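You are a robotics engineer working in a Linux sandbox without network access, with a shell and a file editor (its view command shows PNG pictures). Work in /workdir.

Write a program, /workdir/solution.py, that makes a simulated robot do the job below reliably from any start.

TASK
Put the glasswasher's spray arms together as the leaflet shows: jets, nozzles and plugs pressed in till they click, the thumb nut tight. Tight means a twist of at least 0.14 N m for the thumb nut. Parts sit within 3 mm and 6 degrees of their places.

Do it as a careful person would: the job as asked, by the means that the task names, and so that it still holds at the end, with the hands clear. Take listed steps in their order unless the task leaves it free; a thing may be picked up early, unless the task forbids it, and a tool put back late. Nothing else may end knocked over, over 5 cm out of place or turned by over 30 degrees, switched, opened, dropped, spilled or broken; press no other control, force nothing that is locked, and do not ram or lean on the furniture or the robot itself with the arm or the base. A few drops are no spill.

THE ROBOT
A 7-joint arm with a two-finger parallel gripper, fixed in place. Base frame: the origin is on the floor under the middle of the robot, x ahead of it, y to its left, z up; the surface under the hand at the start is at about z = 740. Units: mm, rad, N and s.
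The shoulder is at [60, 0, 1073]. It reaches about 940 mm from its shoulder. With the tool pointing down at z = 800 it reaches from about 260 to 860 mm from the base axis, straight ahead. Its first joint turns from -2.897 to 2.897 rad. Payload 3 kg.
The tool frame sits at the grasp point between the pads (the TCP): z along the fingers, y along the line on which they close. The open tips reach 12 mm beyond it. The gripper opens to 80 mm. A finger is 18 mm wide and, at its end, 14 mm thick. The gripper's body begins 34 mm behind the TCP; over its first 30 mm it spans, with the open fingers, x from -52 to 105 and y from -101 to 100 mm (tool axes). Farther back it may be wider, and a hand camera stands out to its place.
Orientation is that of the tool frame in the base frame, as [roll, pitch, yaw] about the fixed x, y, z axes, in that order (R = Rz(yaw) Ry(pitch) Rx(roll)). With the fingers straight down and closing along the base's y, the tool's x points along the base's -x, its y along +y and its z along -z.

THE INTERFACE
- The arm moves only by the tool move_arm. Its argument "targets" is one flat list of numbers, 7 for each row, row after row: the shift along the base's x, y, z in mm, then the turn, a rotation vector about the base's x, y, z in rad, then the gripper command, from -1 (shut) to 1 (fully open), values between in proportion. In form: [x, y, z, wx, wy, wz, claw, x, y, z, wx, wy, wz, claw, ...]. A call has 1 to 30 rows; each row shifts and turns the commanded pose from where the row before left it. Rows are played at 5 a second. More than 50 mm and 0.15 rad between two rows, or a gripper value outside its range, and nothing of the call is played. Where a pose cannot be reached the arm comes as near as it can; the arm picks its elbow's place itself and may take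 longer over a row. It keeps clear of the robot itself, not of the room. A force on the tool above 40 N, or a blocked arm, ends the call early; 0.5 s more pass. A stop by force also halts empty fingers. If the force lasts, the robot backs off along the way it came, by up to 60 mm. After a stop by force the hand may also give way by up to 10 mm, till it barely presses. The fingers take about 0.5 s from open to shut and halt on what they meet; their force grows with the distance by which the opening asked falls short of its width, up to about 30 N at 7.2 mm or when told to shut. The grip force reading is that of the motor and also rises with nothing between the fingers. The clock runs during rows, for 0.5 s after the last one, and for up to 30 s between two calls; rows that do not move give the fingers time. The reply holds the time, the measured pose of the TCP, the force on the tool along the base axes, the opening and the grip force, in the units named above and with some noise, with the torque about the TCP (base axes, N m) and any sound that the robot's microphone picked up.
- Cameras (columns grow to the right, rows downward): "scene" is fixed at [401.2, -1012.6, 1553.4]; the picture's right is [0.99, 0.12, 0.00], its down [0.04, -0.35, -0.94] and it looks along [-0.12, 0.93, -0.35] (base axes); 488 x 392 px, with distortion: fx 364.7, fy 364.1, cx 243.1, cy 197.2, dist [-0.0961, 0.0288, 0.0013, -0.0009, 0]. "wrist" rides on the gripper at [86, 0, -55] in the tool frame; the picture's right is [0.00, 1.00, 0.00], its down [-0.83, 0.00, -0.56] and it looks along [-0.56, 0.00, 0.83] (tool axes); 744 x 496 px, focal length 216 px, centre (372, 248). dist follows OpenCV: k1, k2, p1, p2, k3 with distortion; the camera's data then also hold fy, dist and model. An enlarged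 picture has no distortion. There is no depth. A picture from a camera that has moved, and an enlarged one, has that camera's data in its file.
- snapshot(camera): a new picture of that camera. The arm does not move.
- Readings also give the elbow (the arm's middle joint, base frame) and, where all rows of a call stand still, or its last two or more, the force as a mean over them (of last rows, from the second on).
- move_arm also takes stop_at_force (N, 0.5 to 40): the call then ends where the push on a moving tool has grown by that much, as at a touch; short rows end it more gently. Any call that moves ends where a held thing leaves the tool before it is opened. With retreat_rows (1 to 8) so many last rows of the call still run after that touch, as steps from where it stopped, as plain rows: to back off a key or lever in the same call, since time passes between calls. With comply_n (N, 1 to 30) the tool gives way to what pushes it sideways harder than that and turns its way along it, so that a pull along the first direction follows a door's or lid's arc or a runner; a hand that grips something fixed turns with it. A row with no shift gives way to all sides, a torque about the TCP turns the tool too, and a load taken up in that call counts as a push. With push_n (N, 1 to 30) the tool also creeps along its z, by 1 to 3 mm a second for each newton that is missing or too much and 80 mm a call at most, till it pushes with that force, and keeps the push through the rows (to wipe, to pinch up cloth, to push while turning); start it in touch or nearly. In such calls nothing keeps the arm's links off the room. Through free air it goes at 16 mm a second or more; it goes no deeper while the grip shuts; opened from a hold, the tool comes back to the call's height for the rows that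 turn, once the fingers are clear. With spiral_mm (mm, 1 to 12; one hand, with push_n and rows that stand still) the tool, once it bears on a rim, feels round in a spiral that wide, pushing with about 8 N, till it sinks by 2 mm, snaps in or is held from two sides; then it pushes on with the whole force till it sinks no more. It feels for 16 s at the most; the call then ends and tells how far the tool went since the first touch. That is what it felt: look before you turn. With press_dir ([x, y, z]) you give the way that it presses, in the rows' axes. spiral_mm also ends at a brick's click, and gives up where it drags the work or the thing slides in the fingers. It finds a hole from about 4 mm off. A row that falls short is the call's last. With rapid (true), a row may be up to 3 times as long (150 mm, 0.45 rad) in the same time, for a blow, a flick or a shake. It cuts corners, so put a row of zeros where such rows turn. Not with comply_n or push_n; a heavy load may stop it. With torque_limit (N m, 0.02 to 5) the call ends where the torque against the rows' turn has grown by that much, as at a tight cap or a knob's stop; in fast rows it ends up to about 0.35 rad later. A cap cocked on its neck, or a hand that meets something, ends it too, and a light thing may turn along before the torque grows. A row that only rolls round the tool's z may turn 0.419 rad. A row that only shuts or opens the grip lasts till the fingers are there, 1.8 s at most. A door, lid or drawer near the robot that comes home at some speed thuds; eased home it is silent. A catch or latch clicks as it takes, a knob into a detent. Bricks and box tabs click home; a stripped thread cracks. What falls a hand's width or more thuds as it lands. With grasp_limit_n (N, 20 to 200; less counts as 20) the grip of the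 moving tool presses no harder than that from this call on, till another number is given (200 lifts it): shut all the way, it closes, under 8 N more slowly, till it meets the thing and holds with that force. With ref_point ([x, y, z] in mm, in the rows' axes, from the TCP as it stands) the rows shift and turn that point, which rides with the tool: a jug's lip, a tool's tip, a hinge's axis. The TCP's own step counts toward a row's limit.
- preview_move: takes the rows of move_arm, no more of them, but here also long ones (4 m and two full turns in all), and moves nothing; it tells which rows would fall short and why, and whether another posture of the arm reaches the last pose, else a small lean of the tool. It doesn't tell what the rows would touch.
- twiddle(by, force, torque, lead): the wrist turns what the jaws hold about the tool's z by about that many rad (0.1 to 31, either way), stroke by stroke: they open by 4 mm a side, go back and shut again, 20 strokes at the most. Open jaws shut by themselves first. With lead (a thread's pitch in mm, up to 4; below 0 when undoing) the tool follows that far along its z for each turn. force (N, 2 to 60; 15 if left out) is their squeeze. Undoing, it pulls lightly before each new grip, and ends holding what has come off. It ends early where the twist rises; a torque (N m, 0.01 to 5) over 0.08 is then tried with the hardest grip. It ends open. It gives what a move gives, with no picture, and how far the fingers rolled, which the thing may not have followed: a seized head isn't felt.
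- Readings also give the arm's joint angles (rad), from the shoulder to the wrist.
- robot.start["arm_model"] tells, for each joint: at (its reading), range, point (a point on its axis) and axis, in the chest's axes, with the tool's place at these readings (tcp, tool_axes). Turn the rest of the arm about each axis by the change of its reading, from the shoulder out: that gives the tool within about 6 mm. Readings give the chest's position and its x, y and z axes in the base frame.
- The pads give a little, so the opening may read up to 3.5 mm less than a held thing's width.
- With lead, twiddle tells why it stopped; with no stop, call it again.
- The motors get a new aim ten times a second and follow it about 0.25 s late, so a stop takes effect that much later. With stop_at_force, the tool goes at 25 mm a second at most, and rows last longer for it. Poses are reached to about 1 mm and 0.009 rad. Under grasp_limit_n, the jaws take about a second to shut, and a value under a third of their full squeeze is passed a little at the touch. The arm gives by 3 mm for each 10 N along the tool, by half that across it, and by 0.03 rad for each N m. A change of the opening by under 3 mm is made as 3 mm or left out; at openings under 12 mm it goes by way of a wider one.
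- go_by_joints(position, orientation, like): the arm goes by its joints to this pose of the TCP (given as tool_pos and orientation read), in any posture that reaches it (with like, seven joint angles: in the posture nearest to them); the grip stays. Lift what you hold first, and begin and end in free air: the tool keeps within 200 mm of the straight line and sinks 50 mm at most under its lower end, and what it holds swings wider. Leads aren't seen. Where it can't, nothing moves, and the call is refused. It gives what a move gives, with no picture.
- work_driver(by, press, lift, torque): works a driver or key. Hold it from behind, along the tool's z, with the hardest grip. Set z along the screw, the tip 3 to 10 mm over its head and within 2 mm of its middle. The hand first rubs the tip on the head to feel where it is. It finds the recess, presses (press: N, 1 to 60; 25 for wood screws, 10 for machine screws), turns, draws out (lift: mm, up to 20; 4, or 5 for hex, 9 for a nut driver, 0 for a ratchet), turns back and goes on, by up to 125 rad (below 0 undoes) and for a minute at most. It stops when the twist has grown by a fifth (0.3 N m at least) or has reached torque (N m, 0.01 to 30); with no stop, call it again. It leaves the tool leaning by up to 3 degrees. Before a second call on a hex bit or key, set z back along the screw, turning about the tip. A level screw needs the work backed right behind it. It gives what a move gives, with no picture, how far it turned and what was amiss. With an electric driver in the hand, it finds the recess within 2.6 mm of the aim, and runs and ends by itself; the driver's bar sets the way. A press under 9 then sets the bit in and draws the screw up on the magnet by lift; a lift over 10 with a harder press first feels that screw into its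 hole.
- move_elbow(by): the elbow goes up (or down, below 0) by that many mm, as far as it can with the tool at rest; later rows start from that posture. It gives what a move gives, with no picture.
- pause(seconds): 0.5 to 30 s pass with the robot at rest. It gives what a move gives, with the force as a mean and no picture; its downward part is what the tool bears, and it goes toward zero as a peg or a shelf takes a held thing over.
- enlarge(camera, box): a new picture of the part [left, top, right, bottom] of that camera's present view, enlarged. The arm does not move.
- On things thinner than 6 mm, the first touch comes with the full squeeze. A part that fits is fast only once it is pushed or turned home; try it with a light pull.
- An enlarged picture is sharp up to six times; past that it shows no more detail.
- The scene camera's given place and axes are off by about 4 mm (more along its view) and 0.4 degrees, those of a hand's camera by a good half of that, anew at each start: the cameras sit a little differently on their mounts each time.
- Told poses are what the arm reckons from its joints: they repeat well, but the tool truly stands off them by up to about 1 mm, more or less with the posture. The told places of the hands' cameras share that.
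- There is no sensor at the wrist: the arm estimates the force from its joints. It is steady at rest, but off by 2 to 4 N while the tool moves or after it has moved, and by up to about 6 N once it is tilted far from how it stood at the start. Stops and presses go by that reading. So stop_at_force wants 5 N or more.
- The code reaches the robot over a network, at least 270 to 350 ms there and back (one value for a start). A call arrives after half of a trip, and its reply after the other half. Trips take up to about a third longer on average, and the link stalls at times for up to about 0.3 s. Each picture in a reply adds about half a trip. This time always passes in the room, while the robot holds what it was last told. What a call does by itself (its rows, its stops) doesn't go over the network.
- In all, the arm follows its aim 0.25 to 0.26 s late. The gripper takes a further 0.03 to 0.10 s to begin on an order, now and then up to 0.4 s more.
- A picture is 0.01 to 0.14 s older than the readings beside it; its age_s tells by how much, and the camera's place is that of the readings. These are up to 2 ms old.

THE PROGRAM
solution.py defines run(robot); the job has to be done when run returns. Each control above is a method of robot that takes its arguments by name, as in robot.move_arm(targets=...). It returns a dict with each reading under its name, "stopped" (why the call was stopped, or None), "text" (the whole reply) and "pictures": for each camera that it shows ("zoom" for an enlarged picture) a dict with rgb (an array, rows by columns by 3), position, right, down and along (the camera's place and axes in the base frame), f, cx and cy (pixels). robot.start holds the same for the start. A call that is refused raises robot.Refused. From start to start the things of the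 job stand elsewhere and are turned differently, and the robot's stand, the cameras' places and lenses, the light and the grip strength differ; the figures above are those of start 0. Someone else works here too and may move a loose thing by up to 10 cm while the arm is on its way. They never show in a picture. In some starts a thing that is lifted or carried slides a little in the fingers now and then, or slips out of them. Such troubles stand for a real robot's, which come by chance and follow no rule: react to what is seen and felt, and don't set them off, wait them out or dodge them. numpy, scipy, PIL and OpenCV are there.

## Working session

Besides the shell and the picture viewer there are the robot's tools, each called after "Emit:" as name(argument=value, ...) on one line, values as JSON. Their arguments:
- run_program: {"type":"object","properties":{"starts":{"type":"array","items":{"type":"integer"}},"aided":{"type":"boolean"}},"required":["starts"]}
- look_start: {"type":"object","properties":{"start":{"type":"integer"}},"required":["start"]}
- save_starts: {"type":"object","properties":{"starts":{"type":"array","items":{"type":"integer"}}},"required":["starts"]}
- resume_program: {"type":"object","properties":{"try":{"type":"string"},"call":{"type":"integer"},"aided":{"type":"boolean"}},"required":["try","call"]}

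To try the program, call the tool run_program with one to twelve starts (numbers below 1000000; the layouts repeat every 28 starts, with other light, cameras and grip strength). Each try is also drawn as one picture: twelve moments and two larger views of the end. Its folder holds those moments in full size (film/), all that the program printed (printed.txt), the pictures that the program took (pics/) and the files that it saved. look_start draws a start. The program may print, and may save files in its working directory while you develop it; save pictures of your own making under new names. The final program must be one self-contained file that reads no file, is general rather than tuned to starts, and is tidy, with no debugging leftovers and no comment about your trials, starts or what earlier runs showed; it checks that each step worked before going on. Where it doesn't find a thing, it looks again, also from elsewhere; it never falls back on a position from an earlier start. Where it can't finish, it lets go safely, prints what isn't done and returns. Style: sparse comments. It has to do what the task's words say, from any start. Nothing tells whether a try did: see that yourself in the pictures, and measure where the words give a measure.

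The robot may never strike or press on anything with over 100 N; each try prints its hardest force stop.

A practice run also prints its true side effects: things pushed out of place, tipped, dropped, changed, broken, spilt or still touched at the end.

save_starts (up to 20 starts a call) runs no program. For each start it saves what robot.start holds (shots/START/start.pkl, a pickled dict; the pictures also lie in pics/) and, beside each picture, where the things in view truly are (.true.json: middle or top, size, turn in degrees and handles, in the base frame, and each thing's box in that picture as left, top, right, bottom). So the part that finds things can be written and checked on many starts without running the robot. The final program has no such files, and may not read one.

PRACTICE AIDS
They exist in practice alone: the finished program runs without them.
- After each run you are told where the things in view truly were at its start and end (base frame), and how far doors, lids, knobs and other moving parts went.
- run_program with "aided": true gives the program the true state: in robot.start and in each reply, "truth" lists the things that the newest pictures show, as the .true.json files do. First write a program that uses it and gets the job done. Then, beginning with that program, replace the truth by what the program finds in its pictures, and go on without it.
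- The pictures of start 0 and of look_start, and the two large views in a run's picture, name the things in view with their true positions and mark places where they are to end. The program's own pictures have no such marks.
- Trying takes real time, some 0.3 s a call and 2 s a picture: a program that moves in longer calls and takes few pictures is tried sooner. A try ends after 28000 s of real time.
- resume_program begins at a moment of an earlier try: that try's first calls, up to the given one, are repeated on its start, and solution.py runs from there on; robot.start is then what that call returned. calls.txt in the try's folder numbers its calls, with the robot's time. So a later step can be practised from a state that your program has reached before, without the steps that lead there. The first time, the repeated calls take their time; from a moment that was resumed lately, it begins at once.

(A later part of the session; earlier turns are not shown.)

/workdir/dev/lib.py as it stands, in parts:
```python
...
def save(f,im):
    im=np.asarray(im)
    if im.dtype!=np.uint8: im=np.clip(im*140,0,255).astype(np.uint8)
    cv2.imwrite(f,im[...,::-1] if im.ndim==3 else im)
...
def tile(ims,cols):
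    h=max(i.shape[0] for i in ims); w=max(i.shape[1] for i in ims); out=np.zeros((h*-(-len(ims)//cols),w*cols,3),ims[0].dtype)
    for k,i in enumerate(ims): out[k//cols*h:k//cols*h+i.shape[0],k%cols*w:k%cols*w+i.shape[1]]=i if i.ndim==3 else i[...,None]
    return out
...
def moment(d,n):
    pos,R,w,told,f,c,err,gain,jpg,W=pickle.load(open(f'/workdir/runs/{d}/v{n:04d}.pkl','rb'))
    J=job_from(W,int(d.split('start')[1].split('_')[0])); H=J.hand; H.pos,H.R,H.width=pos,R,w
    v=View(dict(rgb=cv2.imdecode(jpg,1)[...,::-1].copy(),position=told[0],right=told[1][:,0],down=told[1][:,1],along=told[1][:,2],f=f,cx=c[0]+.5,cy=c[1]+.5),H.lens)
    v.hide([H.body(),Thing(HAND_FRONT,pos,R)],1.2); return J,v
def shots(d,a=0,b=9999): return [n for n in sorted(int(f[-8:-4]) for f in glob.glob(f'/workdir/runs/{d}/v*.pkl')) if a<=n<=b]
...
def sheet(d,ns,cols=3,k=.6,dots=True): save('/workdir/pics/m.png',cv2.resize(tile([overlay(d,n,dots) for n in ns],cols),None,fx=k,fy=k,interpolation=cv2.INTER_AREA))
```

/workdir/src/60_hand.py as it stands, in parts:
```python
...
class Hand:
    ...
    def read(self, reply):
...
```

```bash
cd /workdir; cat src/90_job.py
```

```text
NUT_PITCH, NUT_TORQUE = 1.25, 0.22
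NUDGES = ((0, 0), (2.5, 0), (-2.5, 0), (1.3, 2.2), (-1.3, -2.2), (-1.3, 2.2), (1.3, -2.2), (5, 0), (-5, 0))
ORDER = (BUSH, WASH_ARM, JET, PLUG, SPACER, RINSE_ARM, NOZZLE, WASHER, NUT)


class Job:
    """The handling of the parts, one after another."""

    def __init__(self, robot):
        self.hand = Hand(robot)
        self.bench = Bench(self.hand)
        self.chooser = Chooser(self.bench)
        self.plan, self.gripped, self.dead_ends, self.turned_by, self.doubts = None, None, 0, 0.0, []

    def next_plan(self, shape, free):
        bench, plan = self.bench, None
        if not bench.all_of(shape):
            bench.search(shape)
        parts = bench.all_of(shape)
        if parts and not bench.covered(shape, 120):
            self.spread_arms()
            plan = self.chooser.choose(shape, free)
        if not plan and bench.covered(shape, 240):
            plan = self.uncover(bench.covered(shape, 240)[0])
        if plan:
            plan.spin = bench.stand.R.T @ plan.target.R
            return plan
        self.dead_ends += 1 if parts else 2
        if self.dead_ends > 6:
            raise GiveUp(f"there is no way to take the {shape.name}" if parts else f"no {shape.name} was found")
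        if bench.all_of(shape):
            part = bench.all_of(shape)[self.dead_ends % len(bench.all_of(shape))]
            self.drag(part)
            bench.rescan(part, 90)
        elif bench.carries(WASH_ARM):
            self.turn_arms(0.8)
        raise Retry(f"the {shape.name} cannot be got at")

    def turn_arms(self, by, upper_alone=False):
        """Turns the arms on the spindle, or lifts the rinse arm off the square sleeve and sets it on again turned."""
        hand, bench = self.hand, self.bench
        top = (bench.carries(RINSE_ARM) or bench.carries(WASH_ARM))[0]
        moving = [top, *bench.carries(NOZZLE)] if upper_alone else bench.mounted[1:]
        if not bench.free_to_turn(moving, by):
            return
        width, middle = top.shape.handle[1], 104.5 * UP
        frames = tool_frame(top.yaw + np.array([0, np.pi]))
        q, reached = hand.arm.postures(np.tile(bench.stand.world(middle), (2, 1)), rot_z(bench.stand.yaw + by / 2) @ frames)
        k = (np.minimum(q - hand.arm.low, hand.arm.high - q)[:, 6] * reached).argmax()
        hand.travel(bench.things(), bench.stand.world(middle) + 55 * UP, bench.stand.R @ frames[k], q[k])
        hand.grip(width + 14)
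        if not bench.follow_stand([self.close_up(bench.placed(top), 110)]):
            bench.find_stand()
            raise Retry("the hub was moved")
        p, R = bench.stand.world(middle), rot_z(bench.stand.yaw) @ frames[k]
        if not hand.feel_to(p, R, step=4.0):
            raise Retry("the fingers met something")
        hand.grip(0)
        if upper_alone:
            hand.line(p + 20 * UP, step=3.0)
            for nudge in NUDGES:
                hand.line(p + 20 * UP + 0.5 * np.r_[nudge, 0], rot_z(by) @ R)
                if hand.feel_to(at_height(hand.pos, p[2] + 1), step=1.5, near=3.0):
                    break
            bench.turn_mounted(moving, by)
        else:
            hand.line(p, rot_z(by) @ R)
            bench.stand.R, self.turned_by = rot_z(by) @ bench.stand.R, wrap(self.turned_by + by, np.pi)
        hand.grip(width + 14)
        hand.rise(55)

    def uncover(self, part):
        """Swings both arms to one side of a part beneath them, and gives a plan to take it out."""
        bench = self.bench
        if any(abs(wrap(upper.yaw, np.pi)) > 1 for upper in bench.carries(RINSE_ARM)):
            self.turn_arms(np.pi / 2, upper_alone=True)
        by = wrap(bearing(part.pos - bench.stand.pos) + np.pi / 2 - bench.stand.yaw, np.pi)
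        if abs(by) > 0.15:
            self.turn_arms(by)
        bench.rescan(part, 80)
        return next(filter(None, map(self.chooser.aside, bench.covered(part.shape, 240))), None)

    def spread_arms(self):
        """Turns the arms back, and sets the rinse arm crosswise again."""
        if abs(self.turned_by) > 0.1:
            self.turn_arms(-self.turned_by)
        if any(abs(wrap(upper.yaw, np.pi)) < 1 for upper in self.bench.carries(RINSE_ARM)):
            self.turn_arms(-np.pi / 2, upper_alone=True)

    def drag(self, part):
        """Slides a part along under the shut fingertips."""
        hand, slide = self.hand, self.chooser.slide(part)
        if slide:
            top, shift, (place, R, q) = slide
            hand.aim_claw(0)
            hand.travel(self.bench.things(), top + place + 35 * UP, R, q)
            hand.feel_to(top + place + 3 * UP, R)
            rest = hand.force[2]
            for _ in range(7):
                if hand.force[2] - rest < 4.5:
                    hand.play(-UP[None])
            hand.line(hand.pos + shift, step=4.0, stop_at_force=15.0)
            hand.line(hand.pos + 20 * UP, step=7.0)
            hand.rise(35)

    def close_up(self, thing, reach):
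        return self.hand.look(thing.pos + 8 * thing.axis + skin([[0, 0, 0, reach, reach, 16, 0]], 2 * reach))

    def take_pose(self, height):
        plan = self.plan
        return plan.part.world(plan.take_at) + height * UP, plan.part.R @ plan.take_turn

    def take(self):
        hand, bench, part, grip = self.hand, self.bench, self.plan.part, self.plan.grip
        reach = 150 if part.shape in ARMS else 42
        hand.travel(bench.things(), *self.take_pose(HOVER), self.plan.take_q)
        hand.grip(grip.width + 6)
        bench.missed_at, views = part.pos, [self.close_up(part, reach)]
        bench.follow_rack(views, part.pos, 25)
        if part.shape.profile:
            shown = part.views + views
            rival = fit_any_way(part.shape, head_middle(part), shown, nearby(bench.things(part), part.pos))
            if rival.support > 0.85 and rival.axis @ part.axis < np.cos(0.12):
                part.pos, part.R, part.views = rival.pos, rival.R, shown
                raise Retry("the part lies otherwise")
        for height in (24, 0):
            if not bench.follow_loose(part, views):
                hand.line(*self.take_pose(HOVER), 20.0)
                bench.rescan(part, 130)
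                raise Retry("the part is not where it was")
            if not hand.feel_to(*self.take_pose(height), step=4.0 if height else 2.5, near=2.5):
                raise Retry("the fingers met something")
            if height:
                views.append(self.close_up(part, reach))
        self.gripped = self.plan.held.copy()
        self.gripped.pos += (self.take_pose(0)[0] - hand.pos) @ hand.R * [1, 0, 1]
        hand.grip(0)
        if not -4.5 - 3 * (not grip.true) < hand.width - grip.width < 2.5:
            raise Retry("the grip missed")
        bench.loose.remove(part)
        hand.load = self.gripped
        hand.line(hand.pos + 14 * UP, step=4.0)
        hand.check_load()
        hand.rise(HOVER - 14)
        hand.check_load()

    def look_past_load(self, points):
        """Measures how the thing sits between the pads, and gives the picture with the thing masked."""
        hand = self.hand
        hand.check_load()
        view = hand.look(np.vstack([points, hand.carried().corners(8)]), at_load=True)
        seen = fit_held(self.gripped.moved(hand.pos, hand.R), view, hand.R[:, 1], nearby(self.bench.things(), hand.pos, 120))
        if seen:
            hand.load = Thing(hand.load.shape, (seen.pos - hand.pos) @ hand.R, hand.R.T @ seen.R)
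            hand.load.support = seen.support
        view.hide([hand.carried()], 1.0)
        return view

    def pose_over(self, target, height):
        """The tool pose that has the held thing straight above its target."""
        load, R = self.hand.load, target.R @ self.plan.held.R.T
        R = turn_onto(R @ load.axis, target.axis) @ R
        if load.shape in ARMS:
            R = rot_z(wrap(target.yaw - bearing(R @ load.R[:, 0]))) @ R
        return target.pos + height * UP - R @ load.pos, R

    def let_go(self):
        """Opens as wide as there is room, and lifts the hand off without taking anything along."""
        hand = self.hand
        openings = max(self.plan.grip.width, hand.width + 1) + np.array([6, 10, 14, 18])
        things = nearby(self.bench.things(), hand.pos, 70)
        rooms = [slack(things, skin(fingers(wide).blocks, 3.5), hand.pos[None], hand.R[None], 3.0)[0] for wide in openings]
        hand.grip(openings[np.minimum.accumulate(rooms) > rooms[0] - 0.3].max())
        hand.load, start = None, hand.pos
        if not hand.feel_to(start + 18 * UP, near=5.0, tries=1):
            hand.line(start, step=3.0)
            hand.grip(hand.width + 10)
            hand.line(start + 18 * UP, step=5.0)
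        hand.rise(37)

    def set_down(self, target, lift, posture):
        """Stands or lays the held thing on the ground or in a hole of the rack, and looks how it came to rest."""
        hand, bench = self.hand, self.bench
        hand.travel(bench.things(), *self.pose_over(target, HOVER), posture)
        hand.feel_to(*self.pose_over(target, 22))
        hand.check_load()
        if self.plan.grip.true:
            view, on_rack = self.look_past_load(target.corners(35)), bench.rack.local(target.pos)
            bench.follow_rack([view], target.pos, 1)
            target.pos = bench.rack.world(on_rack)
        hand.feel_to(*self.pose_over(target, 11))
        hand.feel_to(*self.pose_over(target, lift - 0.5), step=1.5, force=6.0)
        hand.check_load()
        self.let_go()
        bench.missed_at = target.pos
        bench.rescan(target, 70)

    def put_back(self):
        plan = self.plan
        self.set_down(Thing(plan.part.shape, plan.part.pos, self.take_pose(0)[1] @ plan.held.R), 1.0, plan.take_q)

    def height_over(self, seat):
        return self.bench.stand.local(self.hand.carried().pos)[2] - seat.pos[2]

    def seat_pose(self, height, nudge=(0, 0)):
        """The tool pose that has the held thing that high over its seat."""
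        stand, plan = self.bench.stand, self.plan
        p, R = self.pose_over(Thing(plan.seat.shape, stand.world(plan.seat.pos), stand.R @ plan.spin), height)
        side = unit(at_height(R[:, 1], 0))
        return p + nudge[0] * np.cross(UP, side) + nudge[1] * side, R

    def look_at_seat(self, earlier=()):
        bench, shape = self.bench, self.plan.seat.shape
        reach = 48 if shape.profile else 150 if shape in ARMS else 75
        view = self.look_past_load(bench.stand.world(self.plan.seat.pos + skin([[0, 0, 0, reach, reach, 10, 0]], 2 * reach)))
        if not bench.follow_stand([*earlier, view]):
            self.hand.rise(40)
            bench.find_stand()
            raise Retry("the hub was moved")
        return view

    def lower_in(self, entry, nudge):
        """Lowers the held thing from just over its seat; tells whether it went in."""
        hand, plan, seat = self.hand, self.plan, self.plan.seat
        hand.line(*self.seat_pose(entry + 2.5, nudge), step=2.0)
        if seat.shape is NUT:
            hand.feel_to(*self.seat_pose(entry - 7, 0.6 * np.array(nudge)), step=1.0, force=6.0)
            return self.height_over(seat) < entry - 3.5
        if seat.shape.profile:
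            # The rinse arm rocks on the sleeve and then springs, so a miss is felt only well below the seat.
            lever, rest = norm(seat.pos[:2]) / 125 * (seat.shape is NOZZLE), hand.force[2]
            hand.feel_to(*self.seat_pose(-1 - 6 * lever, nudge), step=1.5, force=8.0, near=3.0)
            sag = 5 * lever + 0.5 * lever ** 2 * max(hand.force[2] - rest, 0)
            return self.height_over(seat) + sag < max(plan.lift + 1.5, 5.3)
        if hand.feel_to(*self.seat_pose(entry - 7, nudge), step=1.5, near=3.0, tries=1):
            hand.feel_to(*self.seat_pose(plan.lift), step=3.0, force=12.0)
        return self.height_over(seat) < max(plan.lift + 2.5, 5.0)

    def bring(self):
        """Lines the held thing up over its seat and lowers it in, feeling round after a miss."""
        hand, seat, nudges = self.hand, self.plan.seat, list(NUDGES)
        entry = STEM if seat.shape.profile else SPINDLE_TIP - seat.pos[2]
        p, R = self.seat_pose(entry + 40)
        spots = p + np.outer([70, -70, 0] if seat.shape in ARMS else [0], R[:, 1])
        reached = hand.arm.solve(spots, np.tile(R, (len(spots), 1, 1)), self.plan.put_q)[1]
        hand.travel(self.bench.things(), spots[reached.argmax()], R, self.plan.put_q)
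        first = self.look_at_seat()
        hand.line(*self.seat_pose(entry + 25), step=12.0)
        for _ in range(len(nudges)):
            hand.feel_to(*self.seat_pose(entry + 5))
            self.look_at_seat([first])
            p, R = self.seat_pose(entry + 5)
            if norm(p - hand.pos) > 3 or norm(rotvec(R @ hand.R.T)) > 0.06:
                continue
            inside = self.lower_in(entry, nudges.pop(0))
            hand.check_load()
            if inside and self.height_over(seat) < -2:
                hand.line(hand.pos - (self.height_over(seat) + 1) * UP, step=2.0)
            if inside:
                return
            hand.line(hand.pos + (entry + 5 - self.height_over(seat)) * UP, step=5.0)
        hand.rise(40)
        raise Retry(f"the {seat.shape.name} does not go into its place")

    def seated(self, seat, allowance):
        """Whether a fresh picture shows the part in its seat."""
        bench, shape = self.bench, seat.shape
        view = self.close_up(bench.placed(seat), 150 if shape in ARMS else 50)
        bench.follow_stand([view], [bench.placed(seat)])
        part = bench.placed(seat)
        others = nearby(bench.things(), part.pos, 170)
        if shape.profile:
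            trial = Window(shape, head_middle(part), [view], others, 0.7).fit(part.copy(), 8, level(0.4, 3, 0.02, 0.02))
        else:
            trial = fit(part.copy(), [view], (4, 3, 2, 1.5, 1), level(1, 3, 0.1 if shape in ARMS else 1e-5), others)
            trial.support *= shape in ARMS or sum(ring_tones(trial, [view])) > 0.15
        return trial.support > (0.7 if shape.profile else 0.4) and norm(trial.pos - part.pos) < allowance

    def confirm(self, seat, allowance):
        """Makes sure that a part is in its seat, from other sides if need be."""
        bench, part = self.bench, self.bench.placed(seat)
        if self.seated(seat, allowance):
            return True
        obstacles = [Thing(Shape().block(160 if seat.shape in ARMS else 25, 0, 0, 100), part.pos)]
        return any(bench.go_to_see(part.pos, turn, 0.5, 330 if seat.shape in ARMS else 230, obstacles)
                   and self.seated(seat, allowance) for turn in (0.0, 1.5, -1.5))

    def poke(self, *spots):
        return self.chooser.planner.touch(self.bench.things(), spots, self.hand.q)

    def level_rinse_arm(self, pressed):
        """A push on one end can leave the rinse arm wedged askew; a touch on the other end frees it."""
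        hand, bench = self.hand, self.bench
        spot = bench.stand.world(pressed.pos * [1, -0.76, 1])
        way = self.poke(spot + 4 * UP)
        if way and bench.go_to_any([(spot + way[0] + 50 * UP, *way[1:])], [bench.placed(pressed)]):
            hand.feel_to(spot + way[0] - 0.5 * UP, way[1], step=2.5, force=8.0, tries=3)
            hand.line(at_height(hand.pos, spot[2] + way[0][2] + 24), step=7.0)
            hand.rise(35)

    def press_home(self, seat):
        """Pushes a part into its hole with the shut fingertips till it clicks."""
        hand, bench, top = self.hand, self.bench, seat.pos + (seat.shape.high + 1) * UP
        way = self.poke(bench.stand.world(top))
        if not way:
            return
        place, R, q = way
        hand.aim_claw(0)
        self.chooser.planner.failed.append((bench.stand.world(top) + place, R))
        hover = bench.stand.world(top) + place + 30 * UP
        if not bench.go_to_any([(hover, R, q)], [bench.placed(seat)]):
            return
        if not self.confirm(seat, 5.0):
            raise Retry(f"the {seat.shape.name} is not in its hole")
        if norm(hand.pos - hover) > 10 and not bench.go_to_any([(hover, R, q)], [bench.placed(seat)]):
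            return
        goal, clicks = bench.stand.world(top) + place, hand.clicks
        hand.feel_to(goal + 4 * UP, R)
        rest, radius, outward = hand.force, norm(seat.pos[:2]), unit(at_height(goal - bench.stand.pos, 0))
        floor = goal[2] - 8 - 27 * (radius / 125) ** 1.5 * (seat.shape is NOZZLE)
        hand.line(goal, R, step=1.5)
        while hand.clicks == clicks and not hand.stopped and hand.force[2] - rest[2] < 33 and hand.pos[2] > floor:
            # The push gives way sideways, and leans toward the spindle so that the hub does not tip.
            felt = hand.force - rest
            give = 0.05 * (at_height(felt, 0) - 0.15 * felt[2] * outward * (radius > 100))
            hand.play(np.tile(give - UP * (1.0 if felt[2] > 8 else 1.5), (2, 1)))
        hand.line(at_height(hand.pos, goal[2] + 4), step=3.0)
        hand.rise(40)
        if seat.shape is NOZZLE and radius > 100:
            self.level_rinse_arm(seat)

    def screw_down(self):
        """Turns the nut two turns at a time, setting the jaws square on it again in between."""
        hand = self.hand
        start, thread = hand.pos, self.height_over(self.plan.seat)
        for turns in range(2, 21, 2):
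            hand.read(hand.robot.twiddle(by=4 * np.pi, torque=NUT_TORQUE, lead=NUT_PITCH))
            hand.aim_claw(max(hand.width, 2 * NUT.radius + 10))
            if hand.width < 2 * NUT.radius - 5:
                hand.grip(2 * NUT.radius)
                raise Retry("the thumb nut fell off")
            if "torque asked" in hand.text:
                return
            hand.line(start - min(NUT_PITCH * turns, thread - 2) * UP, step=3.0)
        self.doubts.append("the thumb nut did not come tight")

    def mount(self):
        hand, bench, seat = self.hand, self.bench, self.plan.seat
        shape, clicks = seat.shape, hand.clicks
        self.bring()
        if shape is WASH_ARM:
            bench.stand.R = rot_z(hand.carried().yaw)
        bench.missed_at = bench.stand.world(seat.pos)
        if shape is NUT:
            self.screw_down()
        self.let_go()
        if shape.profile:
            for _ in range(4):
                if hand.clicks == clicks:
                    self.press_home(seat)
            if hand.clicks == clicks:
                self.doubts.append(f"a {shape.name} did not click")
        elif not self.confirm(seat, 3.0):
            bench.search(shape)
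            if bench.all_of(shape):
                raise Retry(f"the {shape.name} fell off")
            self.doubts.append(f"the {shape.name} was not seen in its place")
        bench.add_mounted(seat)
        bench.wanted[shape] -= 1

    def recover(self):
        """Gets the hand clear after a failed attempt; what it holds firmly stays in it."""
        hand, bench = self.hand, self.bench
        if hand.load and hand.holds():
            return
        if hand.load:
            bench.missed_at = hand.lost_at
        elif hand.holds():
            hand.grip(hand.width + 8)
        hand.load = None
        if hand.pos[2] < 880:
            hand.line(hand.pos + 20 * UP, step=7.0)
            hand.rise(45)
        if self.plan and bench.missing(self.plan.part.shape) > 0:
            bench.search(self.plan.part.shape)

    def fit_all(self, shape):
        hand, free, troubles, carried_troubles = self.hand, seats(shape), 0, 0
        while free:
            try:
                if not hand.load:
                    self.plan, carried_troubles = None, 0
                    self.plan = self.next_plan(shape, free)
                    self.take()
                if carried_troubles % 3 == 2:
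                    self.put_back()
                elif self.plan.seat:
                    self.mount()
                    free.remove(self.plan.seat)
                    troubles, self.dead_ends = -1, 0
                else:
                    self.chooser.laid_at.append(self.plan.target.pos)
                    self.set_down(self.plan.target, self.plan.lift, self.plan.put_q)
                reason = f"the {shape.name} cannot be brought to its place"
            except (Retry, hand.robot.Refused) as trouble:
                reason, carried_troubles = str(trouble), carried_troubles + 1
                if self.plan:
                    self.chooser.planner.shun(self.plan)
                self.recover()
            troubles += 1
            if troubles > 12:
                raise GiveUp(reason)

    def stand_back(self):
        """Lets go of whatever is held and takes the hand clear."""
        hand = self.hand
        if hand.load:
            try:
                self.put_back()
            except (Retry, hand.robot.Refused):
                hand.feel_to(at_height(hand.pos, TABLE_Z + 14))
                self.let_go()
        hand.rise(np.clip(1020 - hand.pos[2], 0, 150))


def run(robot):
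    job = Job(robot)
    try:
        job.bench.survey()
        for shape in ORDER:
            job.fit_all(shape)
    except (GiveUp, Retry, robot.Refused) as reason:
        left = ", ".join(f"{count} x {shape.name}" for shape, count in job.bench.wanted.items() if count)
        job.doubts.append(f"{reason}; not fitted: {left}")
    job.stand_back()
    print("Not done: " + "; ".join(job.doubts) if job.doubts else "The spray arms are assembled.")
```

View /workdir/runs/034_start109/film.png

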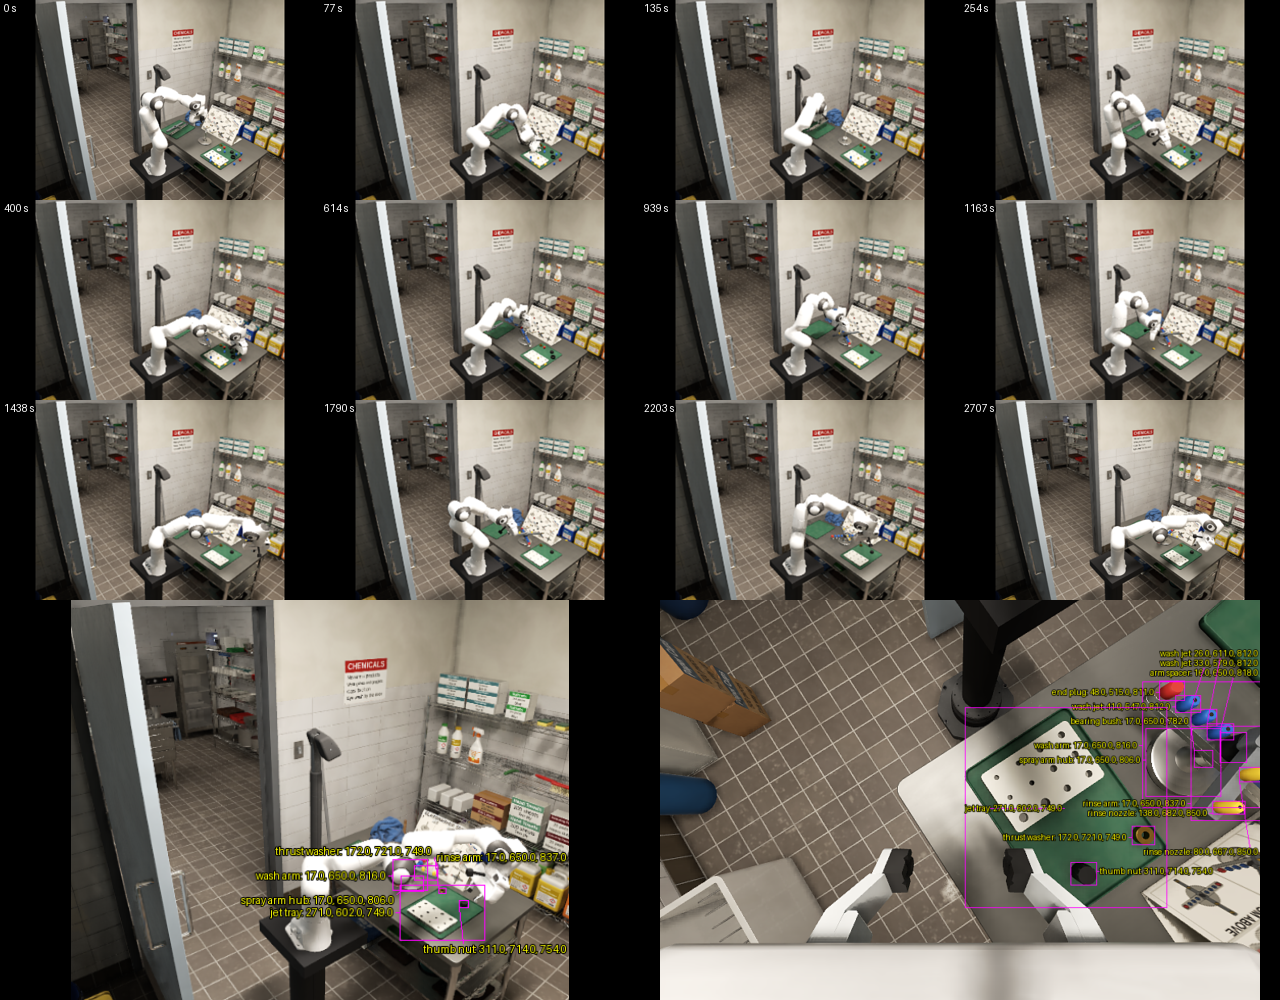

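```bash
cd /workdir; cat > /tmp/a.py <<'E'
exec(open('/workdir/dev/lib.py').read())
ns=shots('034_start109',680,790); print(len(ns),ns)
sheet('034_start109',ns[:20],4,.5,False)
E
python3 /tmp/a.py; grep -n -i -B3 -A12 "slip\|lost\|left" runs/034_start109/log.txt | sed -n 1,80p | cut -c1-200
```

```text
53 [681, 683, 685, 687, 689, 691, 693, 695, 697, 699, 701, 703, 705, 707, 709, 711, 713, 715, 717, 719, 721, 723, 725, 727, 729, 731, 733, 735, 737, 739, 741, 743, 745, 747, 749, 751, 753, 755, 757, 759, 761, 763, 765, 767, 769, 771, 773, 775, 779, 783, 785, 788, 790]
33-[51] follow_loose: True d[-0.02  0.23  0.1 ] a0.0 s0.93 
34-[53] follow_loose: True d[ 0.02 -0.06  0.12] a0.0 s0.95 
35-[57] take: w21.7 
36:[59] read: [-211.5  629.3  982. ] F[3.2 1.  0. ] w0.0 the held thing left the tool; the commanded pose is now the measured o ['heard: thud'] 
37:[59] RETRY in bring: stopped on the way | [-211.5  629.3  982. ] w0.0 the held thing left the tool; the commanded pose is now the measured one
38-[67] scan: [-211.5  629.3  982. ] 170 new: ['wash arm [-216.3  628.1  750.7] t4 s0.81'] gone: [] (59s)
39-[67] next_plan: ===== clock 155.2 wash arm [-216.3  628.1  750.7] t4 s0.81 cost 0.48 w22 tilts 3/0 held [ 0.  0. 57.] lift 3.5 seat [0. 0.] at [ 17. 650. 788.] 
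40-[70] follow_loose: True d[-0.23  0.16 -0.46] a0.7 s0.92 
41-[72] follow_loose: True d[-0.07  0.09 -0.11] a0.2 s0.94 
42-[76] take: w21.7 
43-[79] look_past_load: d[ 0.57  0.03 -0.11] r0.0 s0.91 
44-[79] follow_stand: True d[-0.17 -0.4  -0.86] r[-0.05  0.09 -0.  ] s0.79 
45-[82] look_past_load: d[ 0.42 -0.21  6.87] r-0.3 s0.95 
46-[82] follow_stand: True d[-0.1   0.15 -0.32] r[ 0.01  0.02 -0.  ] s0.82 
47-[84] look_past_load: d[ 0.69 -0.5   6.86] r-0.2 s0.96 
48-[84] follow_stand: True d[-0.1  -0.03 -0.23] r[ 0.   -0.01 -0.  ] s0.84 
49-[88] lower_in: True (0, 0) height 4.0 F[ 0.5  3.7 -3.1] 
--
239-[647] follow_loose: True d[-0.13 -0.01 -0.03] a0.0 s0.94 
240-[649] follow_loose: True d[-0.08  0.09 -0.05] a0.0 s0.91 
241-[653] take: w16.0 
242:[654] read: [240.9 625.6 858.2] F[-6.8  2.6 -0.1] w0.0 the held thing left the tool; the commanded pose is now the measured o  
243:[654] RETRY in bring: stopped on the way | [240.9 625.6 858.2] w0.0 the held thing left the tool; the commanded pose is now the measured one
244-[664] scan: [240.9 625.6 858.2] 170 new: [] gone: [] 
245-[676] scan: [ 16.66 650.33 739.73] 95 new: [] gone: [] 
246-[685] scan: [271.67 512.01 739.4 ] 200 new: [] gone: [] 
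247-[693] scan: [270.53 692.   739.4 ] 200 new: [] gone: [] 
248-[701] scan: [ 16.66 650.33 739.73] 230 new: [] gone: [] 
249-[709] scan: [-322.13  498.31  739.3 ] 200 new: [] gone: [] 
250-[717] scan: [-346.5   676.65  739.3 ] 200 new: [] gone: [] 
251-[725] scan: [510.9 625.6 858.2] 190 new: [] gone: [] 
252-[733] scan: [375.9  859.43 858.2 ] 190 new: [] gone: [] (7s)
253-[741] scan: [105.9  859.43 858.2 ] 190 new: [] gone: [] (3s)
254-[749] scan: [-29.1 625.6 858.2] 190 new: [] gone: [] (5s)
255-[757] scan: [105.9  391.77 858.2 ] 190 new: [] gone: [] (3s)
```

View /workdir/pics/m.png

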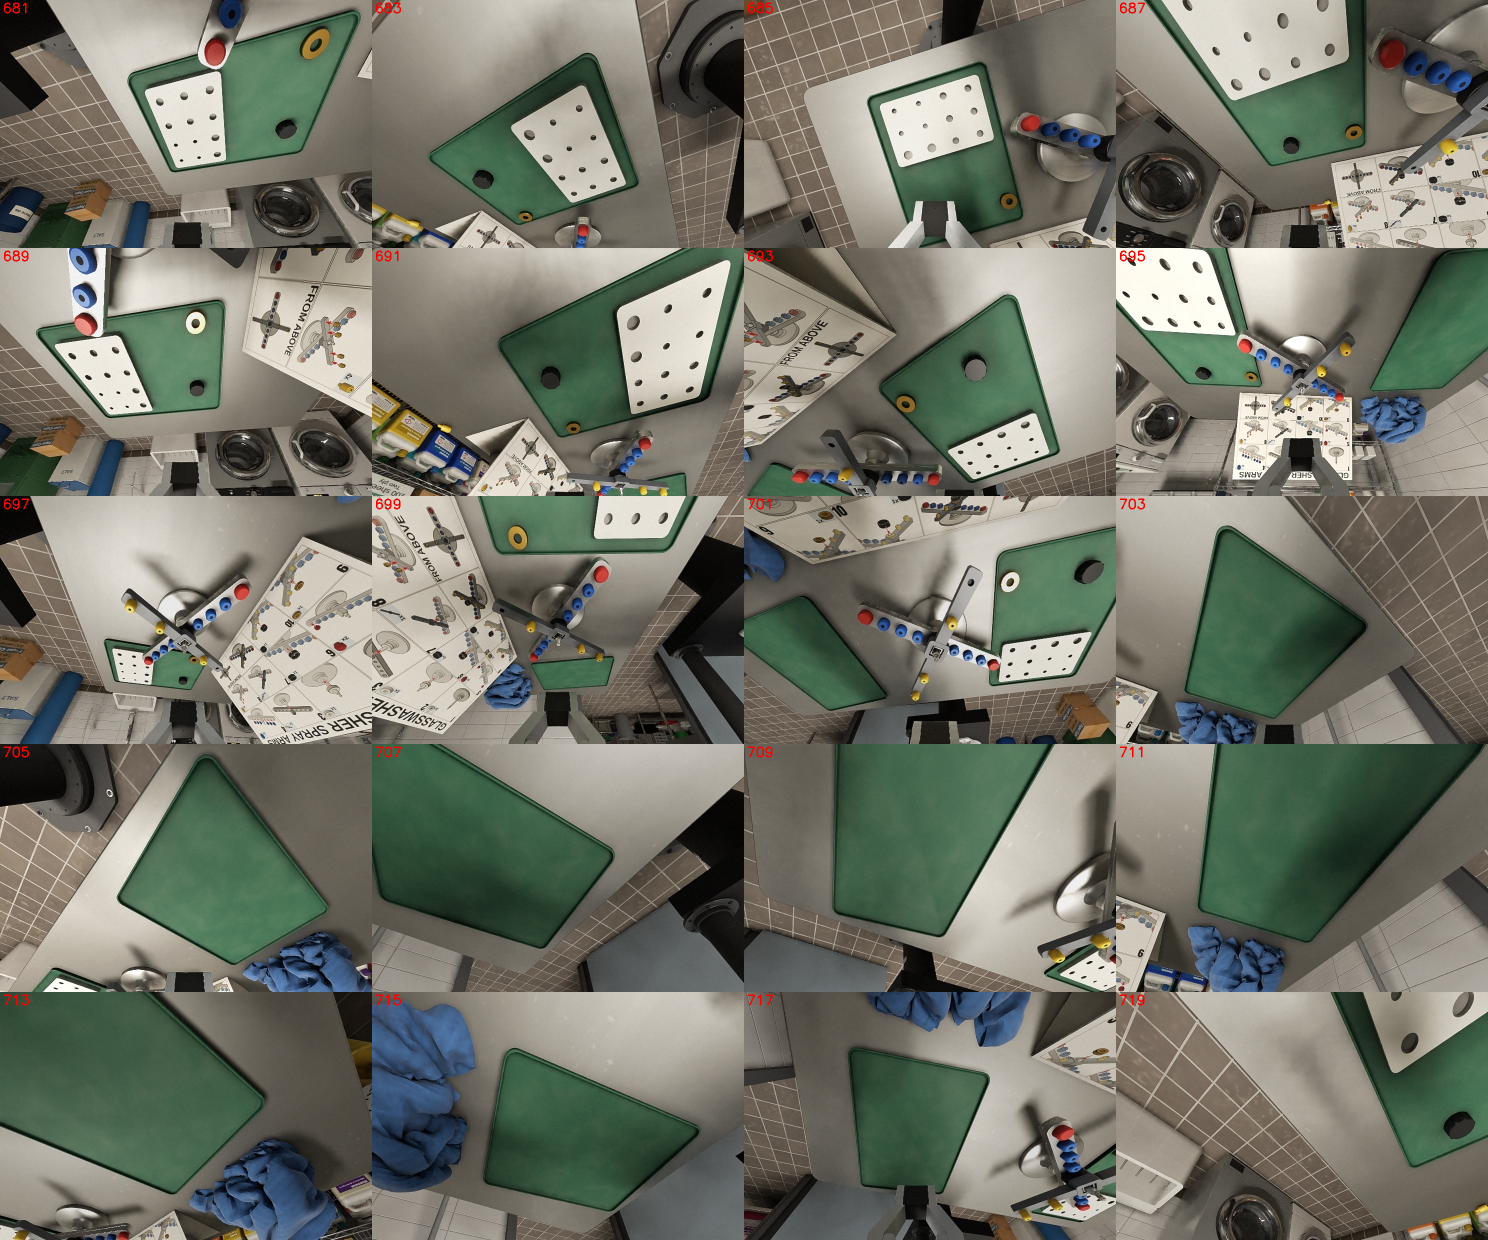

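```bash
cd /workdir; cat > /tmp/a.py <<'E'
exec(open('/workdir/dev/lib.py').read())
ns=shots('034_start109',680,790)
sheet('034_start109',ns[20:44],4,.5,False)
E
python3 /tmp/a.py; sed -n 225,243p runs/034_start109/log.txt | cut -c1-220; sed -n 645,660p runs/034_start109/calls.txt | cut -c1-300
```

```text
[587] next_plan: ===== clock 1154.6 rinse nozzle [ 44.  463.5 748.1] t89 s0.93 cost 1.71 w17 tilts 1/90 held [-10.   0.   8.] lift 1.0 seat [  0. 125.] at [-53. 546. 843.] 
[593] follow_loose: True d[-0.43  0.13  0.18] a1.6 s0.93 
[595] follow_loose: True d[ 0.05 -0.09 -0.01] a0.2 s0.93 
[599] take: w15.4 
[605] look_past_load: d[0.45 0.84 0.7 ] r-0.1 s0.93 
[605] follow_stand: True d[0.04 0.17 0.25] r[-0.05 -0.03  0.66] s0.71 
[608] look_past_load: d[0.45 0.67 0.68] r-0.4 s0.93 
[608] follow_stand: True d[-0.01 -0.12  0.42] r[-0.02 -0.02  0.02] s0.72 
[610] lower_in: True (0, 0) height -6.2 F[ 0.1 -1.3  1.6] 
[620] follow_stand: True d[ 0.82 -0.28  0.9 ] r[-0.07  0.06 -0.38] s0.73 
[620] seated: True rinse nozzle [-50.6 545.7 846.1] t0 s0.96 d[0.52 0.14 1.19] 
[638] read: [-53.6 546.7 847.5] F[-3.1 -3.4 21.6] w0.0  ['heard: snap'] 
[644] press_home: True rinse nozzle [  0. 125.] 
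[644] next_plan: ===== clock 1257.7 rinse nozzle [296.6 521.9 757.3] t0 s0.96 cost 0.05 w17 tilts 0/0 held [ 0.  0. 16.] lift 1.0 seat [  -0. -125.] at [ 85. 755. 844.] 
[647] follow_loose: True d[-0.13 -0.01 -0.03] a0.0 s0.94 
[649] follow_loose: True d[-0.08  0.09 -0.05] a0.0 s0.91 
[653] take: w16.0 
[654] read: [240.9 625.6 858.2] F[-6.8  2.6 -0.1] w0.0 the held thing left the tool; the commanded pose is now the measured o  
[654] RETRY in bring: stopped on the way | [240.9 625.6 858.2] w0.0 the held thing left the tool; the commanded pose is now the measured one
645 1260.5 s go_by_joints
646 1261.8 s move_arm
647 1262.1 s enlarge
648 1266.0 s move_arm
649 1266.3 s enlarge
650 1269.5 s move_arm
651 1270.8 s move_arm
652 1272.5 s move_arm
653 1273.9 s move_arm
654 1275.8 s go_by_joints
655 1277.3 s move_arm
656 1278.8 s move_arm
657 1280.8 s go_by_joints
658 1281.2 s enlarge
659 1284.8 s go_by_joints
660 1285.1 s enlarge
```

View /workdir/pics/m.png

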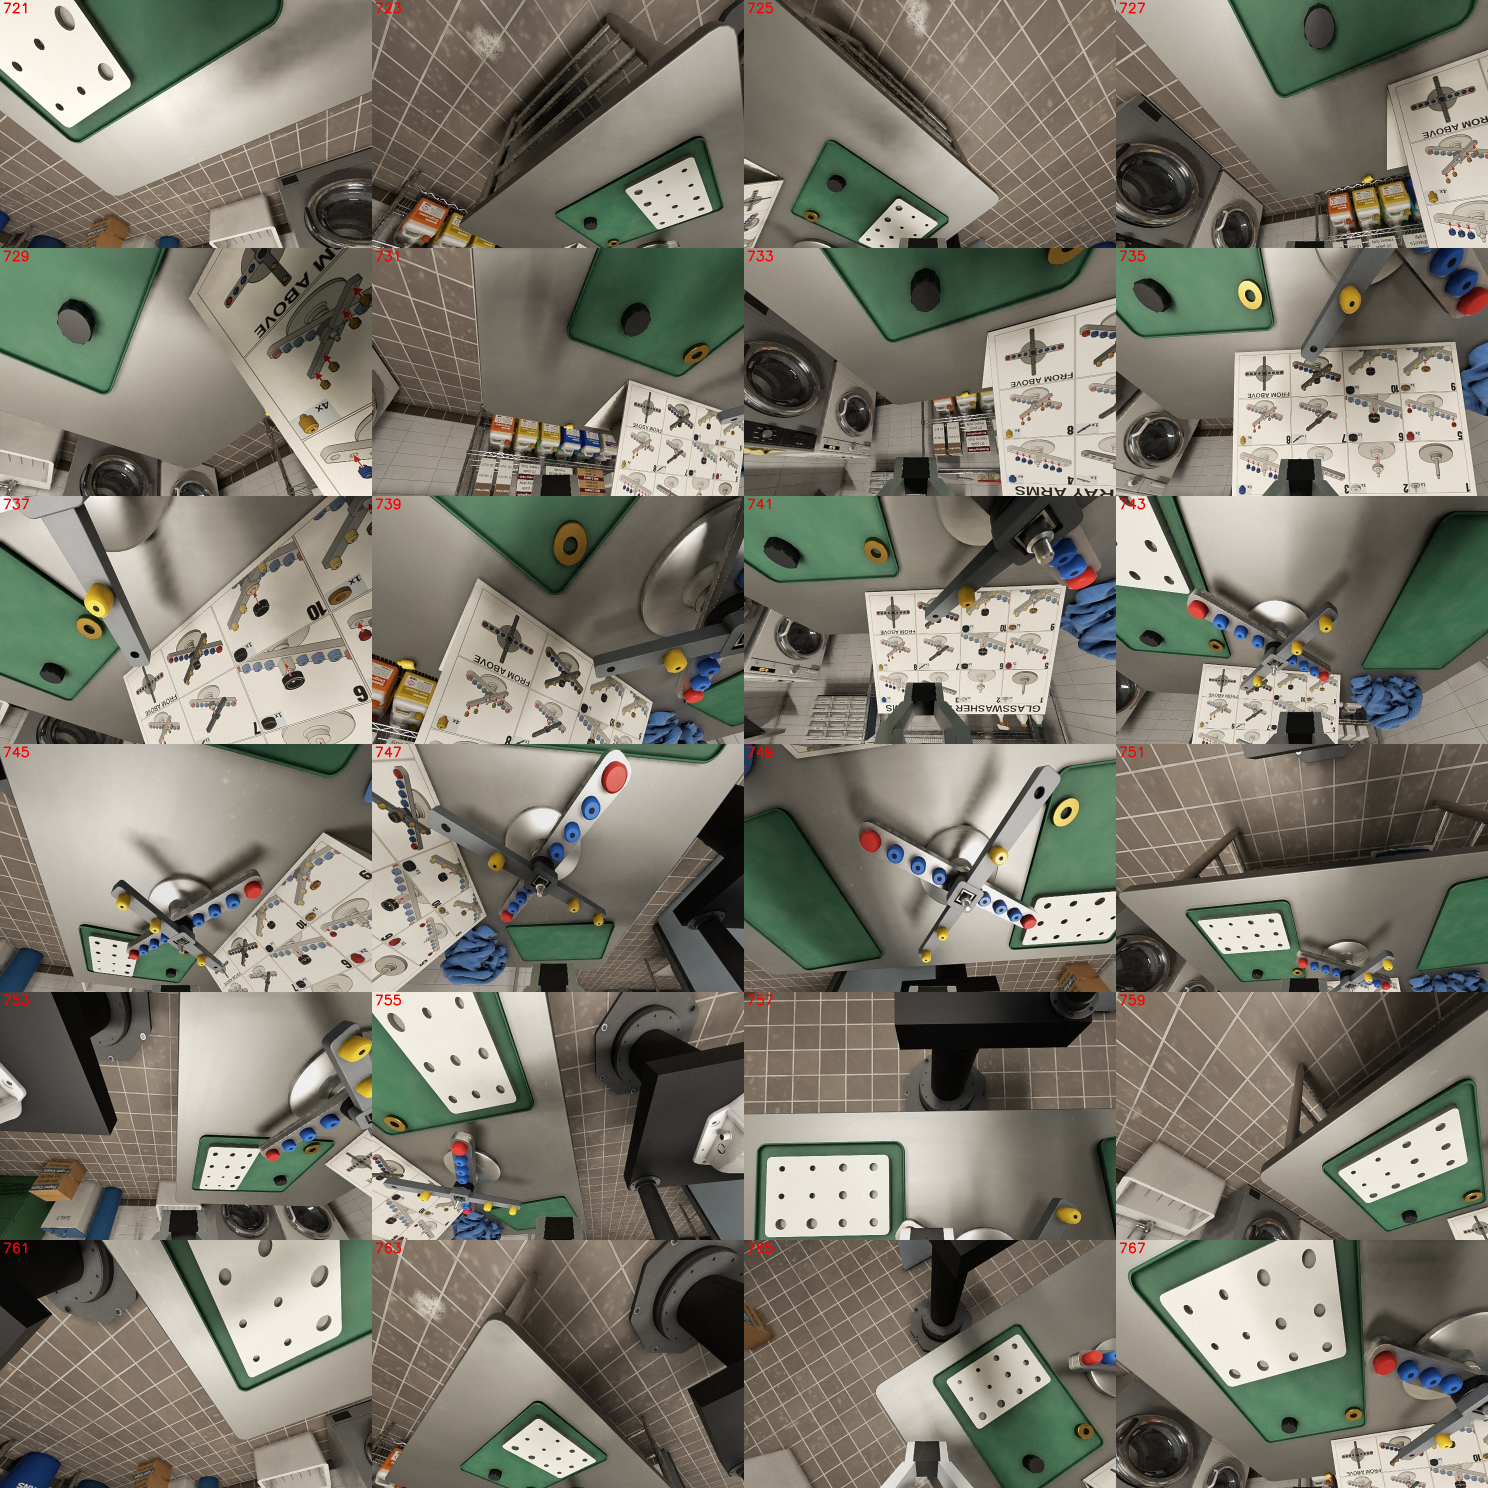

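```bash
cd /workdir; cat > /tmp/a.py <<'E'
exec(open('/workdir/dev/lib.py').read())
ims=[];rays=[]
for n,(u,v_) in ((727,((1335-1116)*2,181*2)),(739,((405-372)*2,(665-496)*2)),(729,(267*2,(412-248)*2))):
    J,v=moment('034_start109',n)
    M=np.array([[5,0,200-5*u],[0,5,200-5*v_]],float); ims.append(cv2.warpAffine(v.raw,M,(400,400),flags=cv2.INTER_CUBIC))
    d=v.axes@np.r_[(np.array([u,v_])-v.centre)/v.f,1] if hasattr(v,'centre') else None
    print(n,v.eye,d, None if d is None else v.eye+d*(748-v.eye[2])/d[2])
save('/workdir/pics/m.png',tile(ims,3))
E
python3 /tmp/a.py; cat src/60_hand.py
```

```text
727 [ 304.88  668.68 1021.22] [ 0.13  0.77 -0.65] [359.47 993.22 748.  ]
739 [243.87 676.18 999.51] [ 0.12  1.   -0.74] [ 286.2  1018.49  748.  ]
729 [175.69 747.02 999.31] [ 0.36  0.81 -0.76] [ 293.03 1015.94  748.  ]
class GiveUp(Exception):
    """A step that cannot be finished."""


class Retry(Exception):
    """An attempt that failed and may be made afresh."""


def slack(things, probes, p, R, cap):
    """Free room round points that ride with the tool, at each pose."""
    return distance_to(things, p[:, None] + probes @ R.transpose(0, 2, 1), cap).min(1)


def arm_slack(things, arm, q):
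    p, R, joints, _ = arm.forward(q)
    wrist, elbow = joints[:, 5], joints[:, 3]
    balls = [p - depth * R[:, :, 2] for depth in (135, 180, 225)] + [wrist + k * (elbow - wrist) for k in (0, 0.25, 0.5)]
    return (distance_to(things, np.stack(balls, 1), 120.0) - [52, 54, 62, 75, 72, 72]).min(1)


class Hand:
    """The robot's moves and pictures, in poses of the base frame."""

    def __init__(self, robot):
        self.robot, self.arm, self.lens = robot, Kinematics(robot.start), Lens()
        self.claw, self.load, self.clicks, self.lost_at = 1.0, None, 0, None
        self.read(robot.start)

    def read(self, reply):
        self.pos = np.array(reply["tool_pos"], float)
        self.R = Rotation.from_euler("xyz", reply["orientation"]).as_matrix()
        self.q, self.force = np.array(reply["joint angles"], float), np.array(reply["force"], float)
        if self.load and self.holds():
            self.lost_at = self.pos
        self.width, self.stopped, self.text = reply["width"], reply["stopped"], reply["text"]
        self.clicks += "heard:" in self.text and "snap" in self.text.split("heard:")[1]

    def play(self, shifts, turns=None, **options):
        turns = np.zeros((len(shifts), 3)) if turns is None else turns
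        rows = np.column_stack([shifts, turns, np.full(len(shifts), self.claw)])
        self.read(self.robot.move_arm(targets=rows.ravel().tolist(), **options))

    def line(self, goal, R=None, step=45.0, **options):
        shift, turn = goal - self.pos, np.zeros(3) if R is None else rotvec(R @ self.R.T)
        count = int(np.clip(np.ceil(max(norm(shift) / step, norm(turn) / 0.14)), 1, 30))
        self.play(np.tile(shift / count, (count, 1)), np.tile(turn / count, (count, 1)), **options)

    def feel_to(self, goal, R=None, step=5.0, force=9.0, near=1.5, tries=2):
        """A slow move that ends at a touch which is felt on every try; tells whether it got there."""
        for _ in range(tries):
            self.line(goal, R, step, stop_at_force=force)
            if norm(goal - self.pos) < near:
                return True
        return False

    def rise(self, height):
        self.line(self.pos + height * UP, step=20.0)

    def aim_claw(self, opening):
        self.claw = float(np.clip(opening / 40 - 1, -1, 1))

    def grip(self, opening):
        self.aim_claw(opening)
        self.play(np.zeros((1, 3)))

    def holds(self):
        return self.claw == -1 and self.width > 8

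    def check_load(self):
        if not self.holds():
            raise Retry("the part slipped out")

    def carried(self):
        return self.load.moved(self.pos, self.R)

    def body(self):
        return Thing(fingers(self.width), self.pos, self.R)

    def has_room(self, things, q, margin):
        """Whether hand and load keep a margin, and the arm keeps clear, at all the postures."""
        p, R = self.arm.forward(q)[:2]
        probes = [skin(fingers(max(self.width, 40 * self.claw + 40)).blocks, 9.0), HAND_SKIN]
        if self.load:
            probes.append(self.load.world(skin(self.load.shape.blocks, 9.0)))
        return (arm_slack(things, self.arm, q).min() > 16 and self.arm.own_room(q).min() > -14
                and all(slack(things, points, p, R, margin + 1).min() > margin for points in probes))

    def swing(self, q, least):
        """Goes by the joints to a posture, in legs short enough to keep near the straight line."""
        start = self.q
        for legs in range(least, 6):
            marks = np.linspace(start, q, 8 * legs + 1)
            path = self.arm.forward(marks)[0]
            chords = np.linspace(path[:-1:8], path[8::8], 8, endpoint=False, axis=1).reshape(-1, 3)
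            floor = np.repeat(np.minimum(path[:-1:8, 2], path[8::8, 2]), 8)
            if norm(chords - path[:-1]).max() < 150 and (floor - path[:-1, 2]).max() < 35:
                break
        for mark in marks[8::8]:
            p, R = (x[0] for x in self.arm.forward(mark)[:2])
            try:
                self.read(self.robot.go_by_joints(position=p.tolist(), orientation=roll_pitch_yaw(R).tolist(),
                                                  like=mark.tolist()))
            except self.robot.Refused:
                self.trace(mark)
            if self.stopped or norm(p - self.pos) > 8:
                raise Retry("stopped on the way")

    def trace(self, q):
        """Goes to a posture by rows that follow the path of the joints."""
        count = int(np.abs(q - self.q).max() / 0.025) + 2
        p, R = self.arm.forward(np.linspace(self.q, q, count + 1))[:2]
        shifts, turns = np.diff(p, axis=0), rotvec(R[1:] @ R[:-1].transpose(0, 2, 1))
        for first in range(0, count, 30):
            self.play(shifts[first:first + 30], turns[first:first + 30])
            if self.stopped:
                return

    def route(self, things, p, R, goal):
        """Postures from above the hand to above a pose with a free way between them, if need be over an arch."""
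        ends, frames, seeds = np.array([self.pos, p]), np.array([self.R, R]), np.array([self.q, goal])
        heights = (0, *np.arange(ends[:, 2].min() + 20, 1260, 25))
        # A hand that tips over on its way needs more room than one that keeps its slant.
        for margin, arch, height in itertools.product((16 + 35 * self.tipping(R), 16), (0, 90), heights):
            tops = np.column_stack([ends[:, :2], np.maximum(ends[:, 2], height)])
            q, reached = self.arm.solve(tops, frames, seeds, 10)
            marks = int(np.abs(q[1] - q[0]).max() / 0.06 + norm(p - self.pos) / 20) + 3
            if arch:
                middle, frame = self.arm.forward(q.mean(0))[:2]
                q = np.insert(q, 1, self.arm.solve(middle + arch * UP, frame, q.mean(0), 10)[0], 0)
            if (reached.all() and self.arm.own_room(q[1:]).min() > 2
                    and self.has_room(things, np.linspace(q[:-1], q[1:], marks).reshape(-1, 7), margin)):
                return q[1:], tops[:, 2]
        raise Retry("no free way")

    def tipping(self, R):
        return np.arccos(np.clip(R[:, 2] @ self.R[:, 2], -1, 1))

    def travel(self, things, p, R, like=None):
        """Goes to a pose in free air, over whatever lies between."""
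        goal, reached = self.arm.postures(p[None], R[None]) if like is None else self.arm.solve(p[None], R[None], like)
        if not reached[0]:
            raise Retry("pose out of reach")
        postures, (first, last) = self.route(things, p, R, goal[0])
        if first > self.pos[2]:
            self.rise(first - self.pos[2])
        if self.arm.own_room(self.q)[0] < 2:
            self.feel_to(self.pos + 20 * heading(bearing(self.pos[:2] - MAST)))
        for posture in postures:
            self.swing(posture, 2 if self.load and self.tipping(R) > 1 else 1)
        if last > p[2] + 60:
            self.line(p + 50 * UP, R, 12.0)
        if last > p[2] and not self.feel_to(p, R, force=12.0, near=5.0):
            raise Retry("stopped on the way down")

    def look(self, points=None, at_load=False):
        """A picture of the whole view, or enlarged round the points; what the hand hides is masked."""
        if points is None:
            picture = self.robot.snapshot(camera="wrist")["pictures"]["wrist"]
        else:
            local = ((points - self.pos) @ self.R - CAMERA_AT) @ CAMERA_AXES
            uv = np.clip([372, 248] + 216 * local[:, :2] / np.maximum(local[:, 2:], 10), 0, [744, 430])
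            half = np.clip(np.max(np.ptp(uv, axis=0) / [3, 2]) + 3, 41.5, 248) * np.array([1.5, 1])
            middle = np.clip((uv.min(0) + uv.max(0)) / 2, half, [744, 496] - half)
            picture = self.robot.enlarge(camera="wrist", box=np.r_[middle - half, middle + half].tolist())["pictures"]["zoom"]
        view = View(picture, self.lens)
        view.hide([self.body(), Thing(HAND_FRONT, self.pos, self.R)], 1.2)
        if self.load and not at_load:
            view.hide([self.carried()], 2.0)
        return view


def sight_pose(target, yaw, slant, distance):
    """The tool pose from which the camera sees the target, slant rad off the vertical toward yaw."""
    R = tool_frame(yaw, 0.3 - slant)
    return target - distance * (heading(yaw) * np.sin(slant) - UP * np.cos(slant)) - R @ CAMERA_AT, R
```

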